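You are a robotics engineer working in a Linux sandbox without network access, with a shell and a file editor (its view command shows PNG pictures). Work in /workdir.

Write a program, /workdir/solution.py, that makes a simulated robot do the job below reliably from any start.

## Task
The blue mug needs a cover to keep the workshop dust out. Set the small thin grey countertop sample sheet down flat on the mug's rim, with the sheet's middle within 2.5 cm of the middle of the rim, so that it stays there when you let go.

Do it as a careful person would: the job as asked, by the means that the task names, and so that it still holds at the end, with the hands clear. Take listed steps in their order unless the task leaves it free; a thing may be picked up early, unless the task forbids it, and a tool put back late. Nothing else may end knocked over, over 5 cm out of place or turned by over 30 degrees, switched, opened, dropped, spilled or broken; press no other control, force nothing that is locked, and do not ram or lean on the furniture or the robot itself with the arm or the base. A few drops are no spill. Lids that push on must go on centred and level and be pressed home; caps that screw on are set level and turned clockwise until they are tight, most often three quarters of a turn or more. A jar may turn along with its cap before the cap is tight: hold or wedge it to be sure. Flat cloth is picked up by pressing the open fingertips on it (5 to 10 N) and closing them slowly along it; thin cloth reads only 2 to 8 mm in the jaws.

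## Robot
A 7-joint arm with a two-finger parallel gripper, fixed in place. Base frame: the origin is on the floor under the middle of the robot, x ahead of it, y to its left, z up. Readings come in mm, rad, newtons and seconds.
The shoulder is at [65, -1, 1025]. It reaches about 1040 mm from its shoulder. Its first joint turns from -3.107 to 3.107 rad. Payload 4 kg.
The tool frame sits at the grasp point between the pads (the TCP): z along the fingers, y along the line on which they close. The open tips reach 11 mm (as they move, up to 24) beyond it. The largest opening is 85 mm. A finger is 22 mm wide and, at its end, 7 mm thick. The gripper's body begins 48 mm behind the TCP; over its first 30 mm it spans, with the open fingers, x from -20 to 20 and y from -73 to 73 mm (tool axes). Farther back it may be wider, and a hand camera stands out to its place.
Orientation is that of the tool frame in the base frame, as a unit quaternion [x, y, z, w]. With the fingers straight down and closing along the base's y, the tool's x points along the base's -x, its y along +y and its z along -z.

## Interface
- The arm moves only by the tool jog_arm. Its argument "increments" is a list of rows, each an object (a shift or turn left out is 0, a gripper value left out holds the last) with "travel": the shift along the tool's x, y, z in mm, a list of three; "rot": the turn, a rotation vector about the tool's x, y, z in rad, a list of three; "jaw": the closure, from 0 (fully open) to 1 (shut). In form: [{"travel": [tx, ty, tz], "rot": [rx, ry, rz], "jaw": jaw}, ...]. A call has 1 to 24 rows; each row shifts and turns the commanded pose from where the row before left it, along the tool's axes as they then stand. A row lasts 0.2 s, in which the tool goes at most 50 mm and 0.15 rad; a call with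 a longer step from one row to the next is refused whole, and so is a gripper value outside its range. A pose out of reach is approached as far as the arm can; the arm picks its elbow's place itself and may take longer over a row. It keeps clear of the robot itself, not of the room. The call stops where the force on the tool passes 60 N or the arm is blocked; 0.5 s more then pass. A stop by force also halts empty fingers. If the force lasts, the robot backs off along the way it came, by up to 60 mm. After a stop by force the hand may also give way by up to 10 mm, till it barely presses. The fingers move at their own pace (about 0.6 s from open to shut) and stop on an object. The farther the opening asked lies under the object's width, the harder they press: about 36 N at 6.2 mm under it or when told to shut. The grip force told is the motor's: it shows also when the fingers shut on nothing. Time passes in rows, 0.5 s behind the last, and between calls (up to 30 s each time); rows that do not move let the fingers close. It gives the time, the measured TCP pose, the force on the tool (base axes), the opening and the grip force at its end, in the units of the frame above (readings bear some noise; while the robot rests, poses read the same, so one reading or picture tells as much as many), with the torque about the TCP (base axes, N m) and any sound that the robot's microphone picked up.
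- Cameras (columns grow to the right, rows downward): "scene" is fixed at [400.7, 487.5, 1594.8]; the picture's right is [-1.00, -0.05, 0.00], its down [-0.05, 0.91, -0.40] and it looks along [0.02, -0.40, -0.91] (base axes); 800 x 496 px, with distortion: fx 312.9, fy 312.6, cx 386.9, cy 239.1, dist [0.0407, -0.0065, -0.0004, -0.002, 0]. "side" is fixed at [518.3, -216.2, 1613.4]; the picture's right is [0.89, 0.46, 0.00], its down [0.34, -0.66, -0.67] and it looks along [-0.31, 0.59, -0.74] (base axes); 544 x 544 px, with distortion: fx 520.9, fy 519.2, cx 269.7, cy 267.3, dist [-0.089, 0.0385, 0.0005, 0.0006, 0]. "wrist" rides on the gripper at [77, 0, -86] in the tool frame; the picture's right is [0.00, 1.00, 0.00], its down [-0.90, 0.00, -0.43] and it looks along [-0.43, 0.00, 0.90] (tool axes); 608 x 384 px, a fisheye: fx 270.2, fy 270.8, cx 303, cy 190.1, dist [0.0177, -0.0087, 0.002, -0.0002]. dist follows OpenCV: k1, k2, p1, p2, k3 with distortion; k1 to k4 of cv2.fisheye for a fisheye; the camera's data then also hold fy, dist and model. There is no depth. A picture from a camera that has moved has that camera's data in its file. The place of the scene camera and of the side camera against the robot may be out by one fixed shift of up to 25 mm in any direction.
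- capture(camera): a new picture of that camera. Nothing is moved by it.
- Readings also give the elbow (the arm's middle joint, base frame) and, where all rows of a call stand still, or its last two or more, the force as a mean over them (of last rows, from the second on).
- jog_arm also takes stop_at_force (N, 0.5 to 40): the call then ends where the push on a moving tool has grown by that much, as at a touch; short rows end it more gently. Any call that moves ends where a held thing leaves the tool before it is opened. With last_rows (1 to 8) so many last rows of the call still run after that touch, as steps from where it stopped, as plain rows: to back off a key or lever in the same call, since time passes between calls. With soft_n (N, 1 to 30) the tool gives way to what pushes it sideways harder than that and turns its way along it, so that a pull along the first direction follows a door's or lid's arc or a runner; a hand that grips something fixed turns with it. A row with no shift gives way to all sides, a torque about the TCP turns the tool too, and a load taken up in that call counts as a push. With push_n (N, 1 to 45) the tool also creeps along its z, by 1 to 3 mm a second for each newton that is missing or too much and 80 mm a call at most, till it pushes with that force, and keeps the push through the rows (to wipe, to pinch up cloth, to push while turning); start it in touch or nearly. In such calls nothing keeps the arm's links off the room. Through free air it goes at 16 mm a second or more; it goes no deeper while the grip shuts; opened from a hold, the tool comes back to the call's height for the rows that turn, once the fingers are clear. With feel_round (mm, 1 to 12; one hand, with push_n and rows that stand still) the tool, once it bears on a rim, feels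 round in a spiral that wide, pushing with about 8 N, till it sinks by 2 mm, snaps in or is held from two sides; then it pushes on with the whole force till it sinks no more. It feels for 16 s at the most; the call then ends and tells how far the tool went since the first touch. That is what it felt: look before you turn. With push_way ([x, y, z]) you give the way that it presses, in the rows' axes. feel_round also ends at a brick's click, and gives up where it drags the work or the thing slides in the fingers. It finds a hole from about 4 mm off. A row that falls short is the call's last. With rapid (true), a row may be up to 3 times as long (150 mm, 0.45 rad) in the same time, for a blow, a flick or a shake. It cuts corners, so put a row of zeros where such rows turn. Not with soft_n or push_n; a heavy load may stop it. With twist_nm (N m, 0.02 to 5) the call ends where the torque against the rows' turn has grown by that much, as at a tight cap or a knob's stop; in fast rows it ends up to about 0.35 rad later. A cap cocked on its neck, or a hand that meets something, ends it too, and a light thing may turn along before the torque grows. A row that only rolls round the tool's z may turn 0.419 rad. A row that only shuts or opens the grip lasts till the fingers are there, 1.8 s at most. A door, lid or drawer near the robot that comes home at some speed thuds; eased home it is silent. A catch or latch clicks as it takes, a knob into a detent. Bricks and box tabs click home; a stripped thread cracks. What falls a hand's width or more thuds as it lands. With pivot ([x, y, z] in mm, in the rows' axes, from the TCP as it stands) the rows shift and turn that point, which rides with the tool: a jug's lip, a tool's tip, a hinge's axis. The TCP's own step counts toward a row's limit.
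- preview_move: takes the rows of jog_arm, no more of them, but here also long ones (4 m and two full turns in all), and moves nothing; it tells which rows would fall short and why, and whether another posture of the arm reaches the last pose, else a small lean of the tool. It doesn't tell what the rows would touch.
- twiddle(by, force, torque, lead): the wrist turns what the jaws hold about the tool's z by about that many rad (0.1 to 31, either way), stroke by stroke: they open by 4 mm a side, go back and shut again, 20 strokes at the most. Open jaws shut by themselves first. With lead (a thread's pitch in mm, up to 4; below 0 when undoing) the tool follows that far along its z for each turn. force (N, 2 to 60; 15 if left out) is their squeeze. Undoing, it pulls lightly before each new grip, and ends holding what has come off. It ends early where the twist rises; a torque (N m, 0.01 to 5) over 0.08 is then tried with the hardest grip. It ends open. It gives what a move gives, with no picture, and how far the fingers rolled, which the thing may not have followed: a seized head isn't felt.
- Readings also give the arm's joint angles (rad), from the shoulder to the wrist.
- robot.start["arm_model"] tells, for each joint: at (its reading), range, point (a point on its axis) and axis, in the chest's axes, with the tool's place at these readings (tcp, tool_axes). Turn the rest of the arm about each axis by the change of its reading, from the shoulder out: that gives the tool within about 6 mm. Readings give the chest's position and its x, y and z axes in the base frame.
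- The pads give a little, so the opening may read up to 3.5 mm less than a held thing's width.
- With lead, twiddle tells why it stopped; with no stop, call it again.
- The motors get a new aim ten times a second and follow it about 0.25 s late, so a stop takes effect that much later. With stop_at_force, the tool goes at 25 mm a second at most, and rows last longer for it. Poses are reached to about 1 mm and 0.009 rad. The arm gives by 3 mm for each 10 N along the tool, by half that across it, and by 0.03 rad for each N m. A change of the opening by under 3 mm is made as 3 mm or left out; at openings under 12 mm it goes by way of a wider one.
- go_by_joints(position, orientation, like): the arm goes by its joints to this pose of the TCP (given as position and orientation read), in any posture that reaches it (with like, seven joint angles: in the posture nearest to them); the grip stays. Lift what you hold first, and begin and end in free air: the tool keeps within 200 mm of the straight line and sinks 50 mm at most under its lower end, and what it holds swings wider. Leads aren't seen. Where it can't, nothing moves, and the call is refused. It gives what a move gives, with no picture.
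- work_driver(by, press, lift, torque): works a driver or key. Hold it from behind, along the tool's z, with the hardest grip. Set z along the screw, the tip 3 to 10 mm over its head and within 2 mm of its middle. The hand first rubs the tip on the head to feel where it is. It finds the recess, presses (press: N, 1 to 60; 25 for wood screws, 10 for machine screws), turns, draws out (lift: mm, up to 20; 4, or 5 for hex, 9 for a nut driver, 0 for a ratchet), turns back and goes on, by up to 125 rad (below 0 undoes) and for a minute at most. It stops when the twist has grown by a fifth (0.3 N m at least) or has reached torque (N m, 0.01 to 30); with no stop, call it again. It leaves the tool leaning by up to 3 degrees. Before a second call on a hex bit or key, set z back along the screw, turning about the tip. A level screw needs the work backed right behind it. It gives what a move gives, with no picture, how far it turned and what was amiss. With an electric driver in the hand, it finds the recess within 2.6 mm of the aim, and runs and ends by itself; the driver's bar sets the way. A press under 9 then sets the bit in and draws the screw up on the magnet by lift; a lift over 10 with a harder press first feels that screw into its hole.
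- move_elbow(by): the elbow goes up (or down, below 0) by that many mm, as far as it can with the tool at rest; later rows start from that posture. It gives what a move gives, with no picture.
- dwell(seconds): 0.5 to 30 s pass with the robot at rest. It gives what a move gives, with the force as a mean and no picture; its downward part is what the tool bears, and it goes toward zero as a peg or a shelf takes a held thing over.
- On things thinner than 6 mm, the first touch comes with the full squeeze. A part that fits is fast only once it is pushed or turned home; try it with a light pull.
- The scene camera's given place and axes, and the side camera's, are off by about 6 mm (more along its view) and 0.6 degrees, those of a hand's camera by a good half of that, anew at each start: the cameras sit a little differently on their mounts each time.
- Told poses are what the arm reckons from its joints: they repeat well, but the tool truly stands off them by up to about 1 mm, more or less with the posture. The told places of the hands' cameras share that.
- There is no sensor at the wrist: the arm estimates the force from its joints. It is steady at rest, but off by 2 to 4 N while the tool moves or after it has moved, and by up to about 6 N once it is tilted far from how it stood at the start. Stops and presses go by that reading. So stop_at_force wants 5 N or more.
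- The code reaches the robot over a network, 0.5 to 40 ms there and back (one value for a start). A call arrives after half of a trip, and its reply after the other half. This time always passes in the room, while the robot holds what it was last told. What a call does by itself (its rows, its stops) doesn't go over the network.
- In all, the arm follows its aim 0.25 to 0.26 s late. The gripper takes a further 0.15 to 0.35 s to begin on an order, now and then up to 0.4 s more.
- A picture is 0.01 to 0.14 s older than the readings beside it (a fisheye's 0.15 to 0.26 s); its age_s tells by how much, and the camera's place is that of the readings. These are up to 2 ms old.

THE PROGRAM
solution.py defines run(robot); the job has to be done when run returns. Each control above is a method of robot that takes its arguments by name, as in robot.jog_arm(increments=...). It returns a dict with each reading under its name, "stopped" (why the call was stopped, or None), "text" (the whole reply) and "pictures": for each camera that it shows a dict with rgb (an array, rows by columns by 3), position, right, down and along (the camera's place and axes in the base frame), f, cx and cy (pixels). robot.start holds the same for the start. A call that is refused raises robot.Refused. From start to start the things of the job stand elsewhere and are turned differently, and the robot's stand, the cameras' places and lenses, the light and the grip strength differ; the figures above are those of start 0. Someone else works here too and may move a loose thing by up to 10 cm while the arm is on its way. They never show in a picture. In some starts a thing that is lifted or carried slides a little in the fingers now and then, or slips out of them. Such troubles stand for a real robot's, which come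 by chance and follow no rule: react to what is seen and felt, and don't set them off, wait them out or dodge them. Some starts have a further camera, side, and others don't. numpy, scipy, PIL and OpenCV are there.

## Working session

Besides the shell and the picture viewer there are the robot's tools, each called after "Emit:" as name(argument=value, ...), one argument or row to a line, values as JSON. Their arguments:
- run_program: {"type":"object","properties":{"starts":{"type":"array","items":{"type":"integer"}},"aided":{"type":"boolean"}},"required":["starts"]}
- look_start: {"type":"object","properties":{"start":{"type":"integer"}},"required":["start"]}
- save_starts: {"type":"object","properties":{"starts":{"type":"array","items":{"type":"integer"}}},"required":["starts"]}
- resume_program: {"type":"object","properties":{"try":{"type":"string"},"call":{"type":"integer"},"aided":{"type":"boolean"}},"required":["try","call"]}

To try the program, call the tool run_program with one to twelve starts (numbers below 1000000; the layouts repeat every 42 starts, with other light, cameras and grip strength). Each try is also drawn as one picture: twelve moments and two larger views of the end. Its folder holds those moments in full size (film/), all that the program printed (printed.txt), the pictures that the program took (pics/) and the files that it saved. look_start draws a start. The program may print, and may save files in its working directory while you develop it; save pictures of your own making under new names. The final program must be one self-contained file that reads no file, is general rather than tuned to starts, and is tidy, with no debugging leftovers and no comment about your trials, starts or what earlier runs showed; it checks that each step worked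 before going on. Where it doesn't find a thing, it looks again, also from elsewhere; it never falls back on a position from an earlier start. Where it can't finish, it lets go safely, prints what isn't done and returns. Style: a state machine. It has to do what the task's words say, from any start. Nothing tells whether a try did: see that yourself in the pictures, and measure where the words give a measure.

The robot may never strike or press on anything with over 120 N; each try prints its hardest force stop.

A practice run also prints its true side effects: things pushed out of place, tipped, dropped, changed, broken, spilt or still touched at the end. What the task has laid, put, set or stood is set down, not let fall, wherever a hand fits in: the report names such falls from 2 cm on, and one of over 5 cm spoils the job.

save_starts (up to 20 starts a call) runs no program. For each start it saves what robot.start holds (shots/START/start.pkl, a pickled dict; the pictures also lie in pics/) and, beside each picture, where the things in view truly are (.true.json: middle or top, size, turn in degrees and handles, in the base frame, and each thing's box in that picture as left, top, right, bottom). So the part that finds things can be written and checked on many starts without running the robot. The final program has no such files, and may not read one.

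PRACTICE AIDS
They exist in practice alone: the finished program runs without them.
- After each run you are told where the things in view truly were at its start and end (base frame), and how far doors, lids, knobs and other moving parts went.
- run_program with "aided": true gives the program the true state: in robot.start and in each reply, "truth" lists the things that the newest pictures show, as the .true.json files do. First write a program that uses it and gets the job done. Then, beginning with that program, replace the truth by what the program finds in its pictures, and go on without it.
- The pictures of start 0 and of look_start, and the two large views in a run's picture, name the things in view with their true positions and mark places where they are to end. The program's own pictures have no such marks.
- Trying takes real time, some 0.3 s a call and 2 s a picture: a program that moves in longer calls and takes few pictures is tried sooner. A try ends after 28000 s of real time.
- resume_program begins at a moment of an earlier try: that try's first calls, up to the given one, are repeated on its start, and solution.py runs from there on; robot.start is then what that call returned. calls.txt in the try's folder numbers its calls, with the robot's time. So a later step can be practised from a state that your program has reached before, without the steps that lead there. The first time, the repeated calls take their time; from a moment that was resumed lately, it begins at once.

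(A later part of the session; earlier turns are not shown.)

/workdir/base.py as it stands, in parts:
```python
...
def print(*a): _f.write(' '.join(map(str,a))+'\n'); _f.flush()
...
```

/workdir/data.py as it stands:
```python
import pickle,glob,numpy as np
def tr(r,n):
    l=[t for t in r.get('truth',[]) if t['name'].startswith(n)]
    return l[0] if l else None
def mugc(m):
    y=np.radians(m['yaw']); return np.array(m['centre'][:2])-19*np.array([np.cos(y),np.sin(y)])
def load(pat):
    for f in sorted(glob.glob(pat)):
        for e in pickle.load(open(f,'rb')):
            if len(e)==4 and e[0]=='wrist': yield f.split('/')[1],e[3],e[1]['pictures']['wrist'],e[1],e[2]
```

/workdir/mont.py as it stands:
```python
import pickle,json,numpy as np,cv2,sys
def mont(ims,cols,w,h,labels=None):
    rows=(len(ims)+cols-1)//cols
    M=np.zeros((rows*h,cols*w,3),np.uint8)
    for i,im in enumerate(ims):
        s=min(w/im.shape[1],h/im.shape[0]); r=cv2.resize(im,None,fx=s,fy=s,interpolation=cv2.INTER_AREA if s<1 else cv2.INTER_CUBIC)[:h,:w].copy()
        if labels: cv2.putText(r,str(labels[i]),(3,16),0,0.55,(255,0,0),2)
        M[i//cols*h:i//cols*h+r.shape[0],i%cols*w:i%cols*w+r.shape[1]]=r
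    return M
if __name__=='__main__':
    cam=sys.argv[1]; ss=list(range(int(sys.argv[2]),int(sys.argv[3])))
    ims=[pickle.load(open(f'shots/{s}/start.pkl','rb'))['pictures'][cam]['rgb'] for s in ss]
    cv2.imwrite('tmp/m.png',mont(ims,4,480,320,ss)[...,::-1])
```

View /workdir/tmp/m.png

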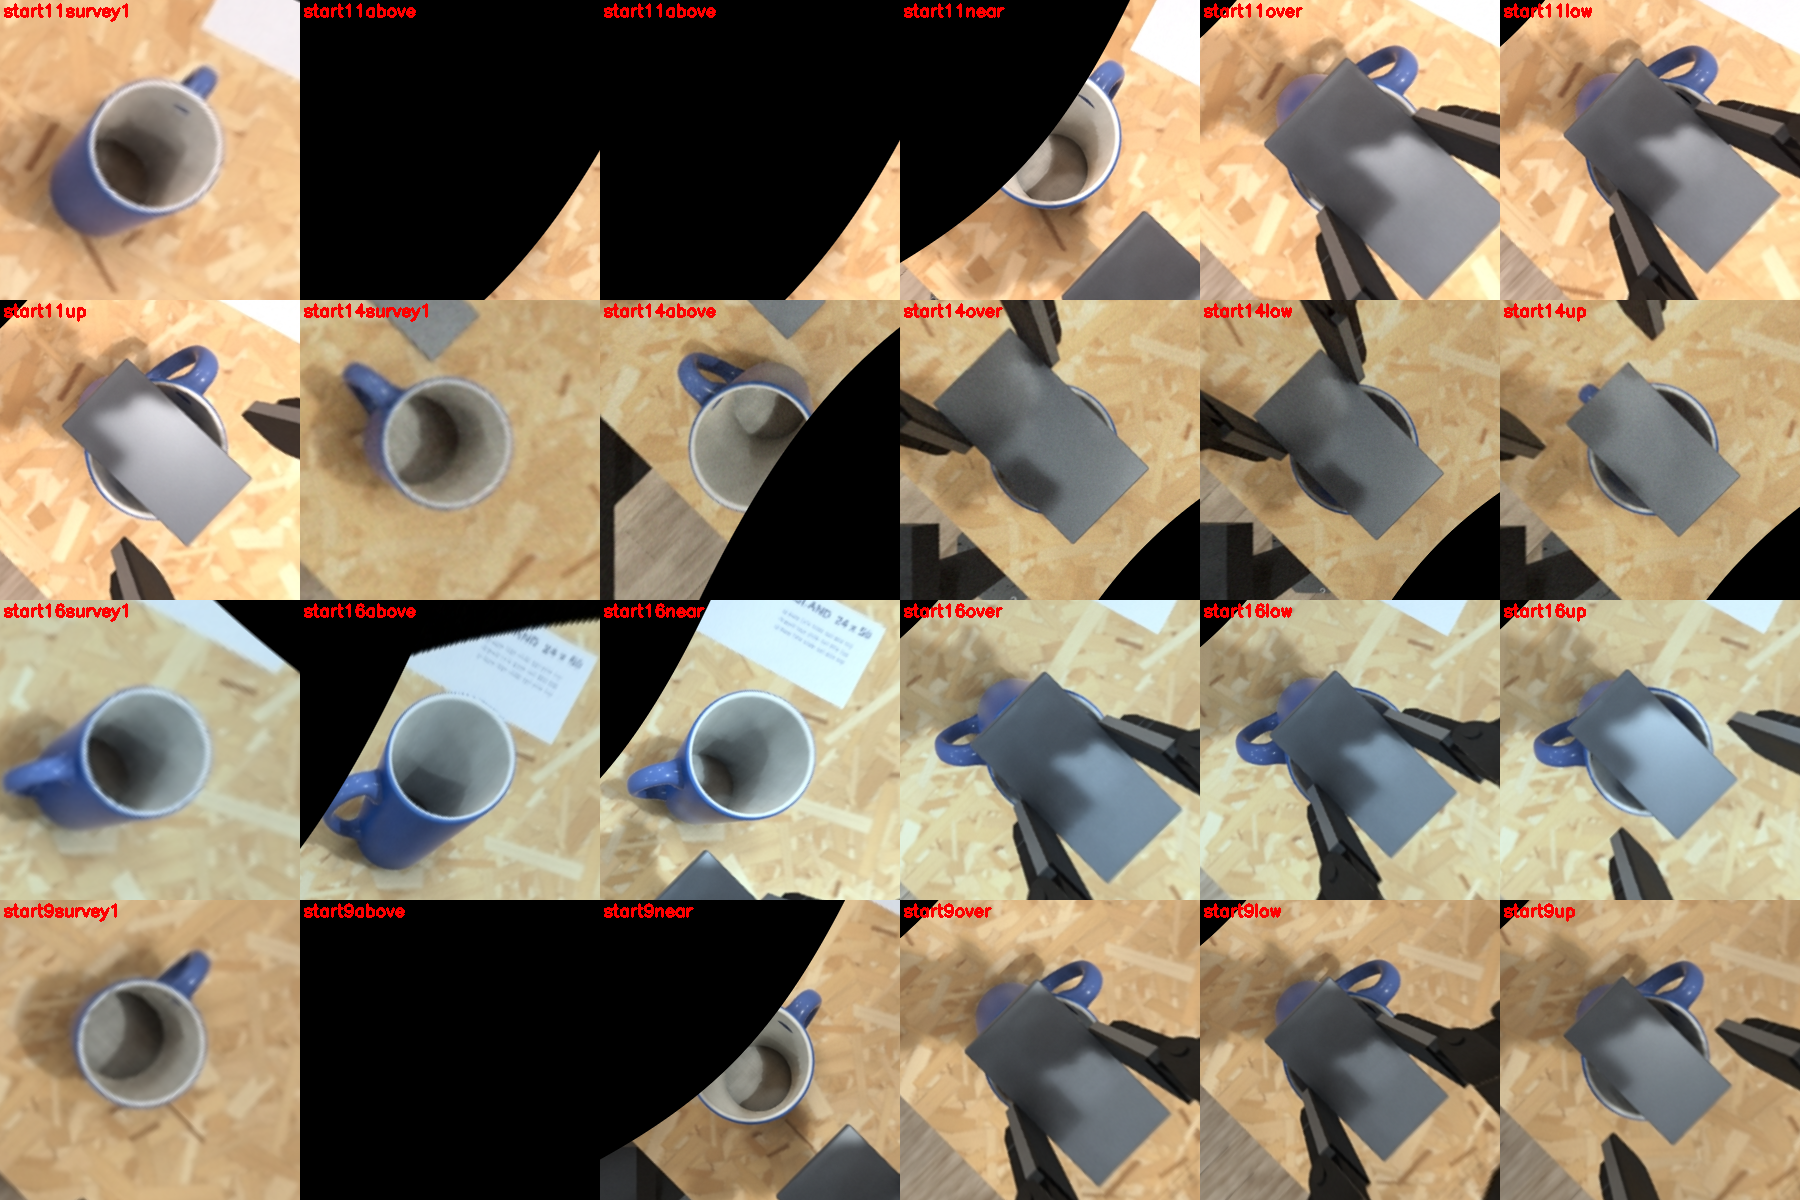

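```bash
cd /workdir; cat > vis.py <<'E'
from dataclasses import dataclass

import cv2
import numpy as np
from scipy.spatial.transform import Rotation

# The things (mm).
SHEET_LENGTH, SHEET_WIDTH, SHEET_THICKNESS = 95.0, 52.0, 4.0
MUG_RADIUS, MUG_HEIGHT, HANDLE_REACH = 39.0, 95.0, 77.0
UP = np.array([0.0, 0.0, 1.0])


# ---------------------------------------------------------------- geometry

def wrap(angle):
    return (angle + np.pi) % (2 * np.pi) - np.pi


def heading(angle):
    return np.stack([np.cos(angle), np.sin(angle)], axis=-1)


def at_height(xy, z):
    xy = np.asarray(xy, float)
    return np.concatenate([xy, np.broadcast_to(z, xy.shape[:-1])[..., None]], axis=-1)


def turn(rotation_vector):
    return Rotation.from_rotvec(rotation_vector).as_matrix()


def box_points(xs, ys, zs, spacing=np.inf):
    """Points that fill a box, its corners at least."""
    axes = [np.linspace(a, b, 2 + int(abs(b - a) / spacing)) for a, b in (xs, ys, zs)]
    return np.stack(np.meshgrid(*axes), axis=-1).reshape(-1, 3)


def fingertip_reach(opening):
    """How far the fingertips stand out beyond the TCP; they swing on an arc as they close."""
    return np.sqrt(57.15 ** 2 - (opening / 2 - 4.9) ** 2) - 32.04


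def finger_boxes(opening):
    """The fingers and their links as boxes in the tool frame."""
    half, tip = opening / 2, fingertip_reach(opening)
    boxes = []
    for side in (-1, 1):
        boxes.append(((-11, 11), (side * half, side * (half + 8)), (tip - 38, tip)))
        boxes.append(((-19, 19), (side * half * 0.6, side * (half * 0.4 + 56)), (-90, tip - 36)))
    return boxes


@dataclass
class Sheet:
    centre: np.ndarray
    yaw: float
    score: float = 0.0

    def points(self, spacing=np.inf):
        half = np.array([SHEET_LENGTH, SHEET_WIDTH, SHEET_THICKNESS]) / 2
        return self.centre + box_points(*zip(-half, half), spacing) @ turn(self.yaw * UP).T


# ---------------------------------------------------------------- vision

def ramp(values, zero, one):
    return np.clip((values - zero) / (one - zero), 0, 1)


def tint_of(rgb):
    """High for the wooden worktop, lower for grey and white things, lowest for blue."""
    return np.log((rgb[..., 0] + 8) / (rgb[..., 2] + 8))


class View:
    """A picture with its camera, read at points of the base frame."""

    def __init__(self, picture):
        self.camera = picture
        self.origin = np.array(picture["position"], float)
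        self.axes = np.array([picture["right"], picture["down"], picture["along"]], float)
        self.rgb = cv2.GaussianBlur(np.asarray(picture["rgb"], np.float32), (0, 0), 0.7)
        rows, columns = np.indices(self.rgb.shape[:2])
        self.usable = np.ones(rows.shape, np.uint8)
        if picture["model"] == "fisheye":
            self.usable[np.hypot(columns - picture["cx"], rows - picture["cy"]) > 0.48 * rows.shape[1]] = 0
        self.wood_tint = self.white_level = None

    def project(self, points):
        camera, k = self.camera, self.camera["dist"]
        x, y, z = np.moveaxis((points - self.origin) @ self.axes.T, -1, 0)
        if camera["model"] == "fisheye":
            radius = np.hypot(x, y) + 1e-9
            angle = np.minimum(np.arctan2(radius, z), 1.5)
            scale = angle * np.polyval([k[3], k[2], k[1], k[0], 1], angle ** 2) / radius
            u, v = x * scale, y * scale
        else:
            depth = np.maximum(z, np.hypot(x, y) / 1.7 + 1e-9)
            x, y = x / depth, y / depth
            r2 = x * x + y * y
            scale = np.polyval([k[4], k[1], k[0], 1], r2)
            u = x * scale + 2 * k[2] * x * y + k[3] * (r2 + 2 * x * x)
            v = y * scale + 2 * k[3] * x * y + k[2] * (r2 + 2 * y * y)
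        return np.stack([camera["cx"] + camera["f"] * u, camera["cy"] + camera["fy"] * v], axis=-1)

    def outline(self, points, margin):
        """Mask of the pixels that a convex body covers, with a margin in pixels."""
        hull = cv2.convexHull(np.round(self.project(points)).astype(np.int32))
        mask = cv2.fillConvexPoly(np.zeros_like(self.usable), hull, 1)
        return cv2.polylines(mask, [hull], True, 1, 2 * margin + 1)

    def without(self, points, margin=4):
        """The same view with a body in it left out of account."""
        view = copy.copy(self)
        view.usable = self.usable & (1 - self.outline(points, margin))
        return view

    def sample(self, points):
        """Colours at a 2-D array of points, and which of them can be used."""
        pixels = self.project(points).astype(np.float32)
        return (cv2.remap(self.rgb, pixels, None, cv2.INTER_LINEAR),
                cv2.remap(self.usable, pixels, None, cv2.INTER_NEAREST).astype(np.float32))

    def learn_worktop(self, centre):
        """Takes the worktop's colour around a point of it as the picture's colour reference."""
        rgb, usable = self.sample(level_grid(centre, 250, 6))
        colours = rgb[usable > 0] if usable.sum() > 200 else self.rgb[self.usable > 0]
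        tints = tint_of(colours)
        self.wood_tint = np.percentile(tints, 70)
        self.white_level = min(1.25 * np.median(colours[tints >= self.wood_tint - 0.1, 1]), 240)

    def classes(self, points):
        """How grey (or white), how bright, how blue and how usable the picture is at these points."""
        rgb, usable = self.sample(points)
        tint = tint_of(rgb) - self.wood_tint
        blue = ramp(tint, -0.7, -0.95)
        return ramp(tint, -0.12, -0.32) * (1 - blue), ramp(rgb[..., 1] - self.white_level, -10, 10), blue, usable


def level_grid(centre, reach, step, yaw=0.0):
    """A square of points on a level plane; its columns run along the given yaw."""
    ticks = np.arange(-round(reach / step), round(reach / step) + 1) * step
    return centre + np.stack(np.meshgrid(ticks, ticks, [0.0]), axis=-1)[:, :, 0] @ turn(yaw * UP).T


def shifted(image, dx, dy):
    """The image as read dx columns and dy rows farther on."""
    return cv2.warpAffine(image, np.float32([[1, 0, -dx], [0, 1, -dy]]), image.shape[::-1])


def match_sheet(view, centre, reach, step, yaws):
    """The level rectangle that is grey inside and best set off from its surroundings on all sides."""
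    grid = level_grid(centre, reach + 65, step)
    neutral, bright, _, usable = view.classes(grid)
    layers = np.dstack([neutral * (1 - bright) * usable, usable])
    middle = (len(grid) - 1) / 2
    ticks = (np.arange(len(grid)) - middle) * step
    in_reach = np.hypot(*np.meshgrid(ticks, ticks)) <= reach
    band = max(2 * step, 4.0)
    best = Sheet(centre, 0.0, -1.0)
    for yaw in yaws:
        turned = cv2.warpAffine(layers, cv2.getRotationMatrix2D((middle, middle), np.degrees(yaw), 1), grid.shape[:2])

        def mean_grey(length, width):
            box = cv2.blur(turned, tuple(2 * int(size / step / 2) + 1 for size in (length, width)))
            return (box[..., 0] + 0.02) / (box[..., 1] + 0.04)

        contrasts = []
        for strip, half, way in ((mean_grey(band, SHEET_WIDTH - 8), SHEET_LENGTH / 2, np.array([1, 0])),
                                 (mean_grey(SHEET_LENGTH - 8, band), SHEET_WIDTH / 2, np.array([0, 1]))):
            for side in (way / step, -way / step):
                contrasts.append(shifted(strip, *side * (half - band / 2)) - shifted(strip, *side * (half + band / 2)))
        score = mean_grey(SHEET_LENGTH - 6, SHEET_WIDTH - 6) ** 2 * in_reach
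        score *= 0.6 * np.mean(contrasts, axis=0) + 0.4 * np.min(contrasts, axis=0)
        row, column = np.unravel_index(np.argmax(score), score.shape)
        if score[row, column] > best.score:
            best = Sheet(centre + turn(yaw * UP) @ [ticks[column], ticks[row], 0], yaw, float(score[row, column]))
    return best


def find_sheet(view, centre, reach):
    """The best match for the sheet within reach of a point, lying level at that point's height."""
    rough = match_sheet(view, centre, reach, 3.0, np.radians(np.arange(0, 180, 6)))
    return match_sheet(view, rough.centre, 8, 0.6, rough.yaw + np.radians(np.arange(-5, 5.1, 1)))


def match_rim(view, centre, reach, step):
    """The level circle that is grey or white inside and wood or blue outside: its middle, the share of
    its visible part that fits, and the share that is visible."""
    grid = level_grid(centre, reach + 85, step)
    neutral, _, blue, usable = view.classes(grid)
    band = max(1.0, step)
    inside, outside = (cv2.GaussianBlur(layer * usable, (0, 0), band / step) for layer in (neutral, 1 - neutral))
    ways = heading(np.linspace(0, 2 * np.pi, 72, endpoint=False)) / step
    fits = seen = 0
    for way in ways:
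        inner, outer = way * (MUG_RADIUS - 2 - 1.5 * band), way * (MUG_RADIUS - 0.5 + 1.5 * band)
        fits = fits + shifted(inside, *inner) * shifted(outside, *outer) / len(ways)
        seen = seen + shifted(usable, *inner) * shifted(usable, *outer) / len(ways)
    side = 2 * int(HANDLE_REACH / step) + 1
    blue_area = cv2.blur(blue * usable, (side, side)) * (side * step) ** 2
    score = fits / (seen + 0.08) * ramp(blue_area, 0, 100) * (np.linalg.norm(grid - centre, axis=-1) <= reach)
    best = np.unravel_index(np.argmax(score), score.shape)
    return grid[best], float(score[best]), float(seen[best])


def find_rim(view, centre, reach):
    return match_rim(view, match_rim(view, centre, reach, 2.0)[0], 5, 0.6)


def worktop_height(first, second, lowest, highest):
    """The height at which two views from different places show the same grain, or None."""
    def agreement(z):
        grid = level_grid(at_height((first.origin + second.origin)[:2] / 2, z), 150, 2)
        (a, usable_a), (b, usable_b) = first.sample(grid), second.sample(grid)
        a, b = (cv2.GaussianBlur(rgb[..., 2], (0, 0), 1) - cv2.GaussianBlur(rgb[..., 2], (0, 0), 4) for rgb in (a, b))
        both = cv2.erode(usable_a * usable_b, np.ones((9, 9))) > 0
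        return float(np.mean(np.sign(a[both] * b[both]))) if both.sum() > 2000 else 0.0

    height = max(np.arange(lowest, highest, 5.0), key=agreement)
    height = max(height + np.arange(-4, 4.1, 0.5), key=agreement)
    return height, agreement(height)


def with_hand_hidden(view, position, axes, opening):
    for box in finger_boxes(opening):
        view = view.without(position + box_points(*box, 20) @ axes.T, 5)
    return view
import copy
E
cat > ev1.py <<'E'
from data import *
from vis import *
import time,sys
for run,tag,c,r,l in list(load('runs/009*/log.pkl'))+list(load('runs/010*/log.pkl')):
    v=with_hand_hidden(View(c),np.array(l['position']),Rotation.from_quat(l['orientation']).as_matrix(),l['width'])
    o=at_height(v.origin[:2],889.); v.learn_worktop(o)
    s,m=tr(r,'cou'),tr(r,'mug'); out=f'{run[4:]:8s}{tag:8s}'
    if tag=='survey1': v1=v
    if tag=='survey2': t=time.time(); out+=' H %.1f %.2f'%worktop_height(v1,v,600,1050)+' %.2fs'%(time.time()-t)
    if s and tag not in('touch','lift','high','near','over','low','set','open','lost2'):
        t=time.time(); S=find_sheet(v,at_height(o[:2] if tag[:3]=='sur' else l['position'][:2],s['centre'][2]),450 if tag[:3]=='sur' else 130)
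        R=Rotation.from_quat(l['orientation']).as_matrix()
        out+=' S %s dyaw %.1f sc %.2f %.2fs'%(np.round(R.T@(S.centre-s['centre']),1)[:2],(np.degrees(S.yaw)-s['yaw']+90)%180-90,S.score,time.time()-t)
    if m and tag in('survey1','survey2','near','over','low','set','up','above'):
        if s and tag in('near','over','low','set','up'): v=v.without(Sheet(np.array(s['centre']),np.radians(s['yaw'])).points(15),8)
        t=time.time(); c_,sc,seen=find_rim(v,at_height(o[:2] if tag[:3]=='sur' else mugc(m),984.),350 if tag[:3]=='sur' else 110)
        out+=' M %s sc %.2f seen %.2f %.2fs'%(np.round(c_[:2]-mugc(m),1),sc,seen,time.time()-t)
    if len(out)>20: print(out)
E
python3 ev1.py
```

```text
start2  survey1  S [ 4.6 -2.8] dyaw 0.0 sc 0.62 0.64s M [-7.3  5.3] sc 0.39 seen 1.00 0.48s
start2  survey2  H 899.0 0.58 0.35s S [ 5.4 -6.7] dyaw 0.0 sc 0.57 0.37s M [3.6 0.7] sc 0.38 seen 1.00 0.43s
start2  above    S [ 8.5 -0. ] dyaw -1.0 sc 0.67 0.08s M [12.6  0.4] sc 0.38 seen 1.00 0.17s
start2  z985     S [7.9 0.3] dyaw -1.0 sc 0.58 0.10s
start2  z950     S [7.1 0.3] dyaw -1.0 sc 0.47 0.08s
start2  z922     S [7.1 0.4] dyaw 0.0 sc 0.34 0.09s
start2  grip     S [9.4 2.3] dyaw -1.0 sc 0.27 0.08s
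start2  over     M [ 18.2 -14. ] sc 0.04 seen 0.19 0.17s
start2  low      M [7.4 0. ] sc 0.12 seen 0.18 0.17s
start2  set      M [ 0.  -6.8] sc 0.32 seen 0.21 0.24s
start2  up       S [ 6.4 -0.7] dyaw 0.0 sc 0.26 0.08s M [ 8.6 -1.2] sc 0.69 seen 0.21 0.17s
start10 survey1  S [-3.6 -2.9] dyaw 0.0 sc 0.65 0.33s M [-3.2  2.7] sc 0.46 seen 1.00 0.45s
start10 survey2  H 884.5 0.38 0.32s S [-3.8 -1.7] dyaw 0.0 sc 0.49 0.33s M [-3.7  1.8] sc 0.44 seen 1.00 0.44s
start10 above    S [-3.9 -2.3] dyaw 0.0 sc 0.75 0.08s M [-0.8  6.6] sc 0.42 seen 1.00 0.17s
start10 z985     S [-3.6 -2.4] dyaw 0.0 sc 0.78 0.08s
start10 z950     S [-3.7 -2.2] dyaw 0.0 sc 0.78 0.09s
start10 z922     S [-3.1 -1.7] dyaw 0.0 sc 0.77 0.09s
start10 grip     S [-3.  -1.9] dyaw -1.0 sc 0.76 0.08s
start10 near     M [-0.8  5.2] sc 0.52 seen 1.00 0.17s
start10 over     M [-286. -286.] sc 0.00 seen 0.00 0.17s
start10 low      M [10.6 -8.8] sc 0.02 seen 0.10 0.17s
start10 set      M [ -6.8 -59.4] sc 0.02 seen 0.69 0.17s
start10 up       S [-3.7 -2.5] dyaw -1.0 sc 0.42 0.08s M [1.4 6. ] sc 0.03 seen 0.17 0.19s
start11 survey1  S [0.4 4. ] dyaw 0.0 sc 0.71 0.32s M [5.5 6.2] sc 0.32 seen 1.00 0.47s
start11 survey2  H 899.5 0.55 0.33s S [-0.4  1.2] dyaw 0.0 sc 0.71 0.32s M [-5.   4.6] sc 0.35 seen 1.00 0.53s
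start11 above    S [0.1 0.8] dyaw 0.0 sc 0.49 0.10s M [-286. -286.] sc 0.00 seen 0.00 0.18s
start11 z985     S [1.7 1.8] dyaw 0.0 sc 0.28 0.10s
start11 z950     S [1.3 3.3] dyaw 1.0 sc 0.26 0.11s
start11 z922     S [1.1 4.8] dyaw 0.0 sc 0.25 0.08s
start11 grip     S [ 0.6 -0.3] dyaw 0.0 sc 0.24 0.08s
start11 lost     S [-0.6  1.1] dyaw 1.0 sc 0.38 0.08s
start11 above    S [-0.5  0.5] dyaw 0.0 sc 0.55 0.09s M [-286. -286.] sc 0.00 seen 0.00 0.17s
start11 z985     S [1.6 1.8] dyaw 1.0 sc 0.29 0.08s
start11 z950     S [1.3 3.2] dyaw 1.0 sc 0.26 0.08s
start11 z922     S [0.4 4.8] dyaw 1.0 sc 0.25 0.08s
start11 grip     S [ 0.3 -0.7] dyaw 0.0 sc 0.24 0.10s
start11 near     M [6.  6.4] sc 0.49 seen 0.58 0.27s
start11 over     M [-9.4 12.2] sc 0.58 seen 0.17 0.18s
start11 low      M [-11.4  12.6] sc 0.53 seen 0.24 0.18s
start11 set      M [-10.6  15.8] sc 0.39 seen 0.28 0.17s
start11 up       S [-6.9 -0.9] dyaw 0.0 sc 0.15 0.08s M [ 0.2 -4.8] sc 0.65 seen 0.18 0.18s
start14 survey1  S [ 0.4 -2.8] dyaw 0.0 sc 0.66 0.29s M [-0.   7.4] sc 0.42 seen 1.00 0.46s
start14 survey2  H 889.0 0.52 0.34s S [ 1.  -3.4] dyaw 0.0 sc 0.49 0.34s M [-3.7 -3.8] sc 0.36 seen 1.00 0.56s
start14 above    S [ 1.7 -2.1] dyaw 0.0 sc 0.73 0.10s M [0.  0.6] sc 0.63 seen 0.65 0.18s
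start14 z985     S [ 2.1 -1.9] dyaw 0.0 sc 0.78 0.09s
start14 z950     S [ 1.5 -2.3] dyaw 0.0 sc 0.79 0.09s
start14 z922     S [ 2.2 -1.9] dyaw 0.0 sc 0.81 0.08s
start14 grip     S [ 1.1 -1.7] dyaw 0.0 sc 0.79 0.08s
start14 over     M [3.4 3.4] sc 0.00 seen 0.11 0.18s
start14 low      M [3.4 2. ] sc 0.01 seen 0.18 0.18s
start14 set      M [3.2 2.6] sc 0.04 seen 0.19 0.17s
start14 up       S [ 1.  -2.2] dyaw 0.0 sc 0.41 0.08s M [-286. -286.] sc 0.00 seen 0.00 0.20s
start16 survey1  S [ 0.  -1.8] dyaw -1.0 sc 0.68 0.32s M [-2.9  0.3] sc 0.47 seen 1.00 0.47s
start16 survey2  H 883.5 0.55 0.37s S [-0.6 -0.4] dyaw 0.0 sc 0.65 0.35s M [-2.4 -2.2] sc 0.54 seen 1.00 0.50s
start16 above    S [-1.9  0.2] dyaw -1.0 sc 0.70 0.08s M [ 0.6 -4. ] sc 0.55 seen 1.00 0.18s
start16 z985     S [-2.4 -0.2] dyaw 0.0 sc 0.72 0.08s
start16 z950     S [-2.3  0.2] dyaw 0.0 sc 0.69 0.09s
start16 z922     S [-1.5 -0.1] dyaw 0.0 sc 0.70 0.08s
start16 grip     S [-2. -0.] dyaw 0.0 sc 0.70 0.09s
start16 near     M [ 1.2 -2. ] sc 0.69 seen 1.00 0.17s
start16 over     M [-10.6   8.8] sc 0.53 seen 0.13 0.18s
start16 low      M [-12.   10.2] sc 0.38 seen 0.19 0.17s
start16 set      M [-13.8  11.4] sc 0.22 seen 0.26 0.17s
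start16 up       S [-1.1 -0.5] dyaw 0.0 sc 0.37 0.09s M [-1.2 -3.2] sc 0.61 seen 0.17 0.17s
start4  survey1  S [-3.  -1.3] dyaw -1.0 sc 0.62 0.34s M [2. 1.] sc 0.37 seen 1.00 0.77s
start4  survey2  H 892.5 0.60 0.49s S [-1.6 -2.2] dyaw -1.0 sc 0.67 0.60s M [ 1.4 -4.7] sc 0.39 seen 1.00 0.61s
start4  above    S [-1.4 -1.1] dyaw -1.0 sc 0.72 0.08s M [4.8 0.6] sc 0.57 seen 0.64 0.17s
start4  z985     S [-1.6 -0.9] dyaw -1.0 sc 0.69 0.08s
start4  z950     S [-1.9 -0.6] dyaw -1.0 sc 0.62 0.15s
start4  z922     S [-3.  -0.9] dyaw 0.0 sc 0.57 0.15s
start4  grip     S [-2.8 -1.5] dyaw -2.0 sc 0.49 0.12s
start4  over     M [-9.6 11.8] sc 0.51 seen 0.18 0.21s
start4  low      M [-12.4  11.2] sc 0.49 seen 0.23 0.17s
start4  set      M [-12.   12.4] sc 0.39 seen 0.31 0.18s
start4  up       S [-1.2 -1.1] dyaw -1.0 sc 0.24 0.08s M [-1.4 -4.6] sc 0.69 seen 0.17 0.20s
start6  survey1  S [ 4.2 -4.6] dyaw 0.0 sc 0.55 0.27s M [6.  4.2] sc 0.34 seen 1.00 0.30s
start6  survey2  H 893.5 0.58 0.30s S [ 5.5 -6.4] dyaw -1.0 sc 0.61 0.19s M [5.7 8.3] sc 0.33 seen 1.00 0.28s
start6  above    S [ 1.3 -2.2] dyaw 0.0 sc 0.64 0.07s M [-2.  -6.4] sc 0.33 seen 1.00 0.16s
start6  z985     S [ 1.3 -1.8] dyaw 0.0 sc 0.60 0.07s
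start6  z950     S [ 1.3 -1.3] dyaw 0.0 sc 0.54 0.08s
start6  z922     S [ 0.6 -0.5] dyaw 0.0 sc 0.42 0.07s
start6  grip     S [-0.5 -3.1] dyaw -4.0 sc 0.35 0.08s
start6  over     M [-5.8 -1. ] sc 0.56 seen 0.13 0.15s
start6  low      M [-4.  -2.6] sc 0.62 seen 0.19 0.15s
start6  lost     S [ 0.8 -6.4] dyaw -8.0 sc 0.21 0.07s
start6  above    S [ 2.  -1.3] dyaw -1.0 sc 0.32 0.07s M [11.4 -6.8] sc 0.30 seen 1.00 0.15s
start6  z985     S [ 2.1 -0.6] dyaw 0.0 sc 0.23 0.07s
start6  z950     S [ 3.8 -4.9] dyaw -1.0 sc 0.19 0.08s
start6  above    S [ 2.6 -1.3] dyaw 0.0 sc 0.30 0.07s M [-10.   8.] sc 0.31 seen 1.00 0.15s
start6  z985     S [ 0.5 -1.7] dyaw 1.0 sc 0.22 0.07s
start6  above    S [ 2.2 -1.9] dyaw -1.0 sc 0.31 0.07s M [-9.4  8. ] sc 0.31 seen 1.00 0.15s
start6  z985     S [ 3.6 -0.9] dyaw 0.0 sc 0.18 0.07s
start6  above    S [ 2.3 -1.7] dyaw 0.0 sc 0.31 0.07s M [-9.4  8.8] sc 0.29 seen 1.00 0.15s
start6  z985     S [ 0.1 -1.7] dyaw 0.0 sc 0.21 0.07s
start6  z950     S [0.4 7.3] dyaw 9.0 sc 0.22 0.08s
start8  survey1  S [-1.4 -3.8] dyaw 0.0 sc 0.67 0.18s M [-1.6  4.5] sc 0.37 seen 1.00 0.27s
start8  survey2  H 887.5 0.59 0.25s S [-1.3 -3.4] dyaw 0.0 sc 0.69 0.18s M [0.7 2.5] sc 0.41 seen 1.00 0.32s
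start8  above    S [-2.5 -4.3] dyaw 0.0 sc 0.76 0.07s M [-286. -286.] sc 0.00 seen 0.00 0.17s
start8  z985     S [-2.6 -4. ] dyaw 0.0 sc 0.78 0.08s
start8  z950     S [-2.9 -4. ] dyaw 0.0 sc 0.77 0.08s
start8  z922     S [-3.2 -4. ] dyaw 0.0 sc 0.76 0.08s
start8  grip     S [-4.  -2.9] dyaw 0.0 sc 0.71 0.08s
start8  near     M [ 2.6 -6.6] sc 0.59 seen 0.60 0.17s
start8  over     M [-75.  -85.6] sc 0.10 seen 0.70 0.18s
start8  low      M [-66.8 -80.8] sc 0.16 seen 0.61 0.16s
start8  set      M [-61.4 -94.8] sc 0.20 seen 0.49 0.17s
start8  up       S [-3.2 -3. ] dyaw 0.0 sc 0.37 0.08s M [-0.8 -6.6] sc 0.02 seen 0.15 0.20s
start9  survey1  S [ -0.5 -10.7] dyaw 0.0 sc 0.62 0.29s M [-9.9  5.8] sc 0.46 seen 1.00 0.41s
start9  survey2  H 882.0 0.66 0.26s S [-0.7 -9.1] dyaw 0.0 sc 0.67 0.19s M [-6.   3.7] sc 0.44 seen 1.00 0.33s
start9  above    S [-3.6 -5.7] dyaw 0.0 sc 0.69 0.07s M [-286. -286.] sc 0.00 seen 0.00 0.16s
start9  z985     S [-2.6 -5.3] dyaw 0.0 sc 0.72 0.07s
start9  z950     S [-2.1 -4.9] dyaw 0.0 sc 0.66 0.07s
start9  z922     S [-1.6 -4.7] dyaw -1.0 sc 0.60 0.07s
start9  grip     S [-1.3 -3.4] dyaw 1.0 sc 0.58 0.07s
start9  near     M [ 0.8 -6.8] sc 0.75 seen 0.58 0.16s
start9  over     M [-11.4   6.6] sc 0.57 seen 0.13 0.16s
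start9  low      M [-11.8   9.4] sc 0.48 seen 0.18 0.15s
start9  set      M [-2.2 -5.6] sc 0.41 seen 0.08 0.15s
start9  up       S [-0. -5.] dyaw 0.0 sc 0.37 0.07s M [-4.  -4.6] sc 0.65 seen 0.17 0.16s
```

```bash
cd /workdir; cat > prof.py <<'E'
from data import *
from vis import *
from mont import mont
ims=[];lab=[]
def rimmaps(v,c,reach,step):
    grid=level_grid(c,reach,step); rgb,us=v.sample(grid)
    L=np.log(rgb[...,::2]+20); L=cv2.GaussianBlur(L,(0,0),0.7/step)
    gy,gx=np.gradient(L,step,axis=(0,1))
    s=1.0/step
    J=[cv2.GaussianBlur(a.sum(-1),(0,0),s) for a in (gx*gx-gy*gy,2*gx*gy,gx*gx+gy*gy)]
    return grid,rgb,us,J
for run,tag,c,r,l in list(load('runs/009*/log.pkl'))+list(load('runs/010*/log.pkl')):
    if tag not in('survey1','near','low','up'): continue
    if run[4:] not in ('start2','start11','start14','start6'): continue
    m=tr(r,'mug'); v=with_hand_hidden(View(c),np.array(l['position']),Rotation.from_quat(l['orientation']).as_matrix(),l['width']); v.learn_worktop(at_height(v.origin[:2],889.))
    grid,rgb,us,J=rimmaps(v,at_height(mugc(m),984.),90,.6)
    n,b,bl,u=v.classes(grid)
    ims+=[(rgb*(0.6+0.4*us[...,None])).astype(np.uint8),(np.dstack([1-n-bl,n,bl])*255).astype(np.uint8),np.repeat((np.clip(np.sqrt(J[2])/0.15,0,1)*255).astype(np.uint8)[...,None],3,2)]; lab+=[run[4:]+tag,'','']
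cv2.imwrite('tmp/m.png',mont(ims,9,215,215,lab)[...,::-1])
E
python3 prof.py
```

```text
(no output)
```

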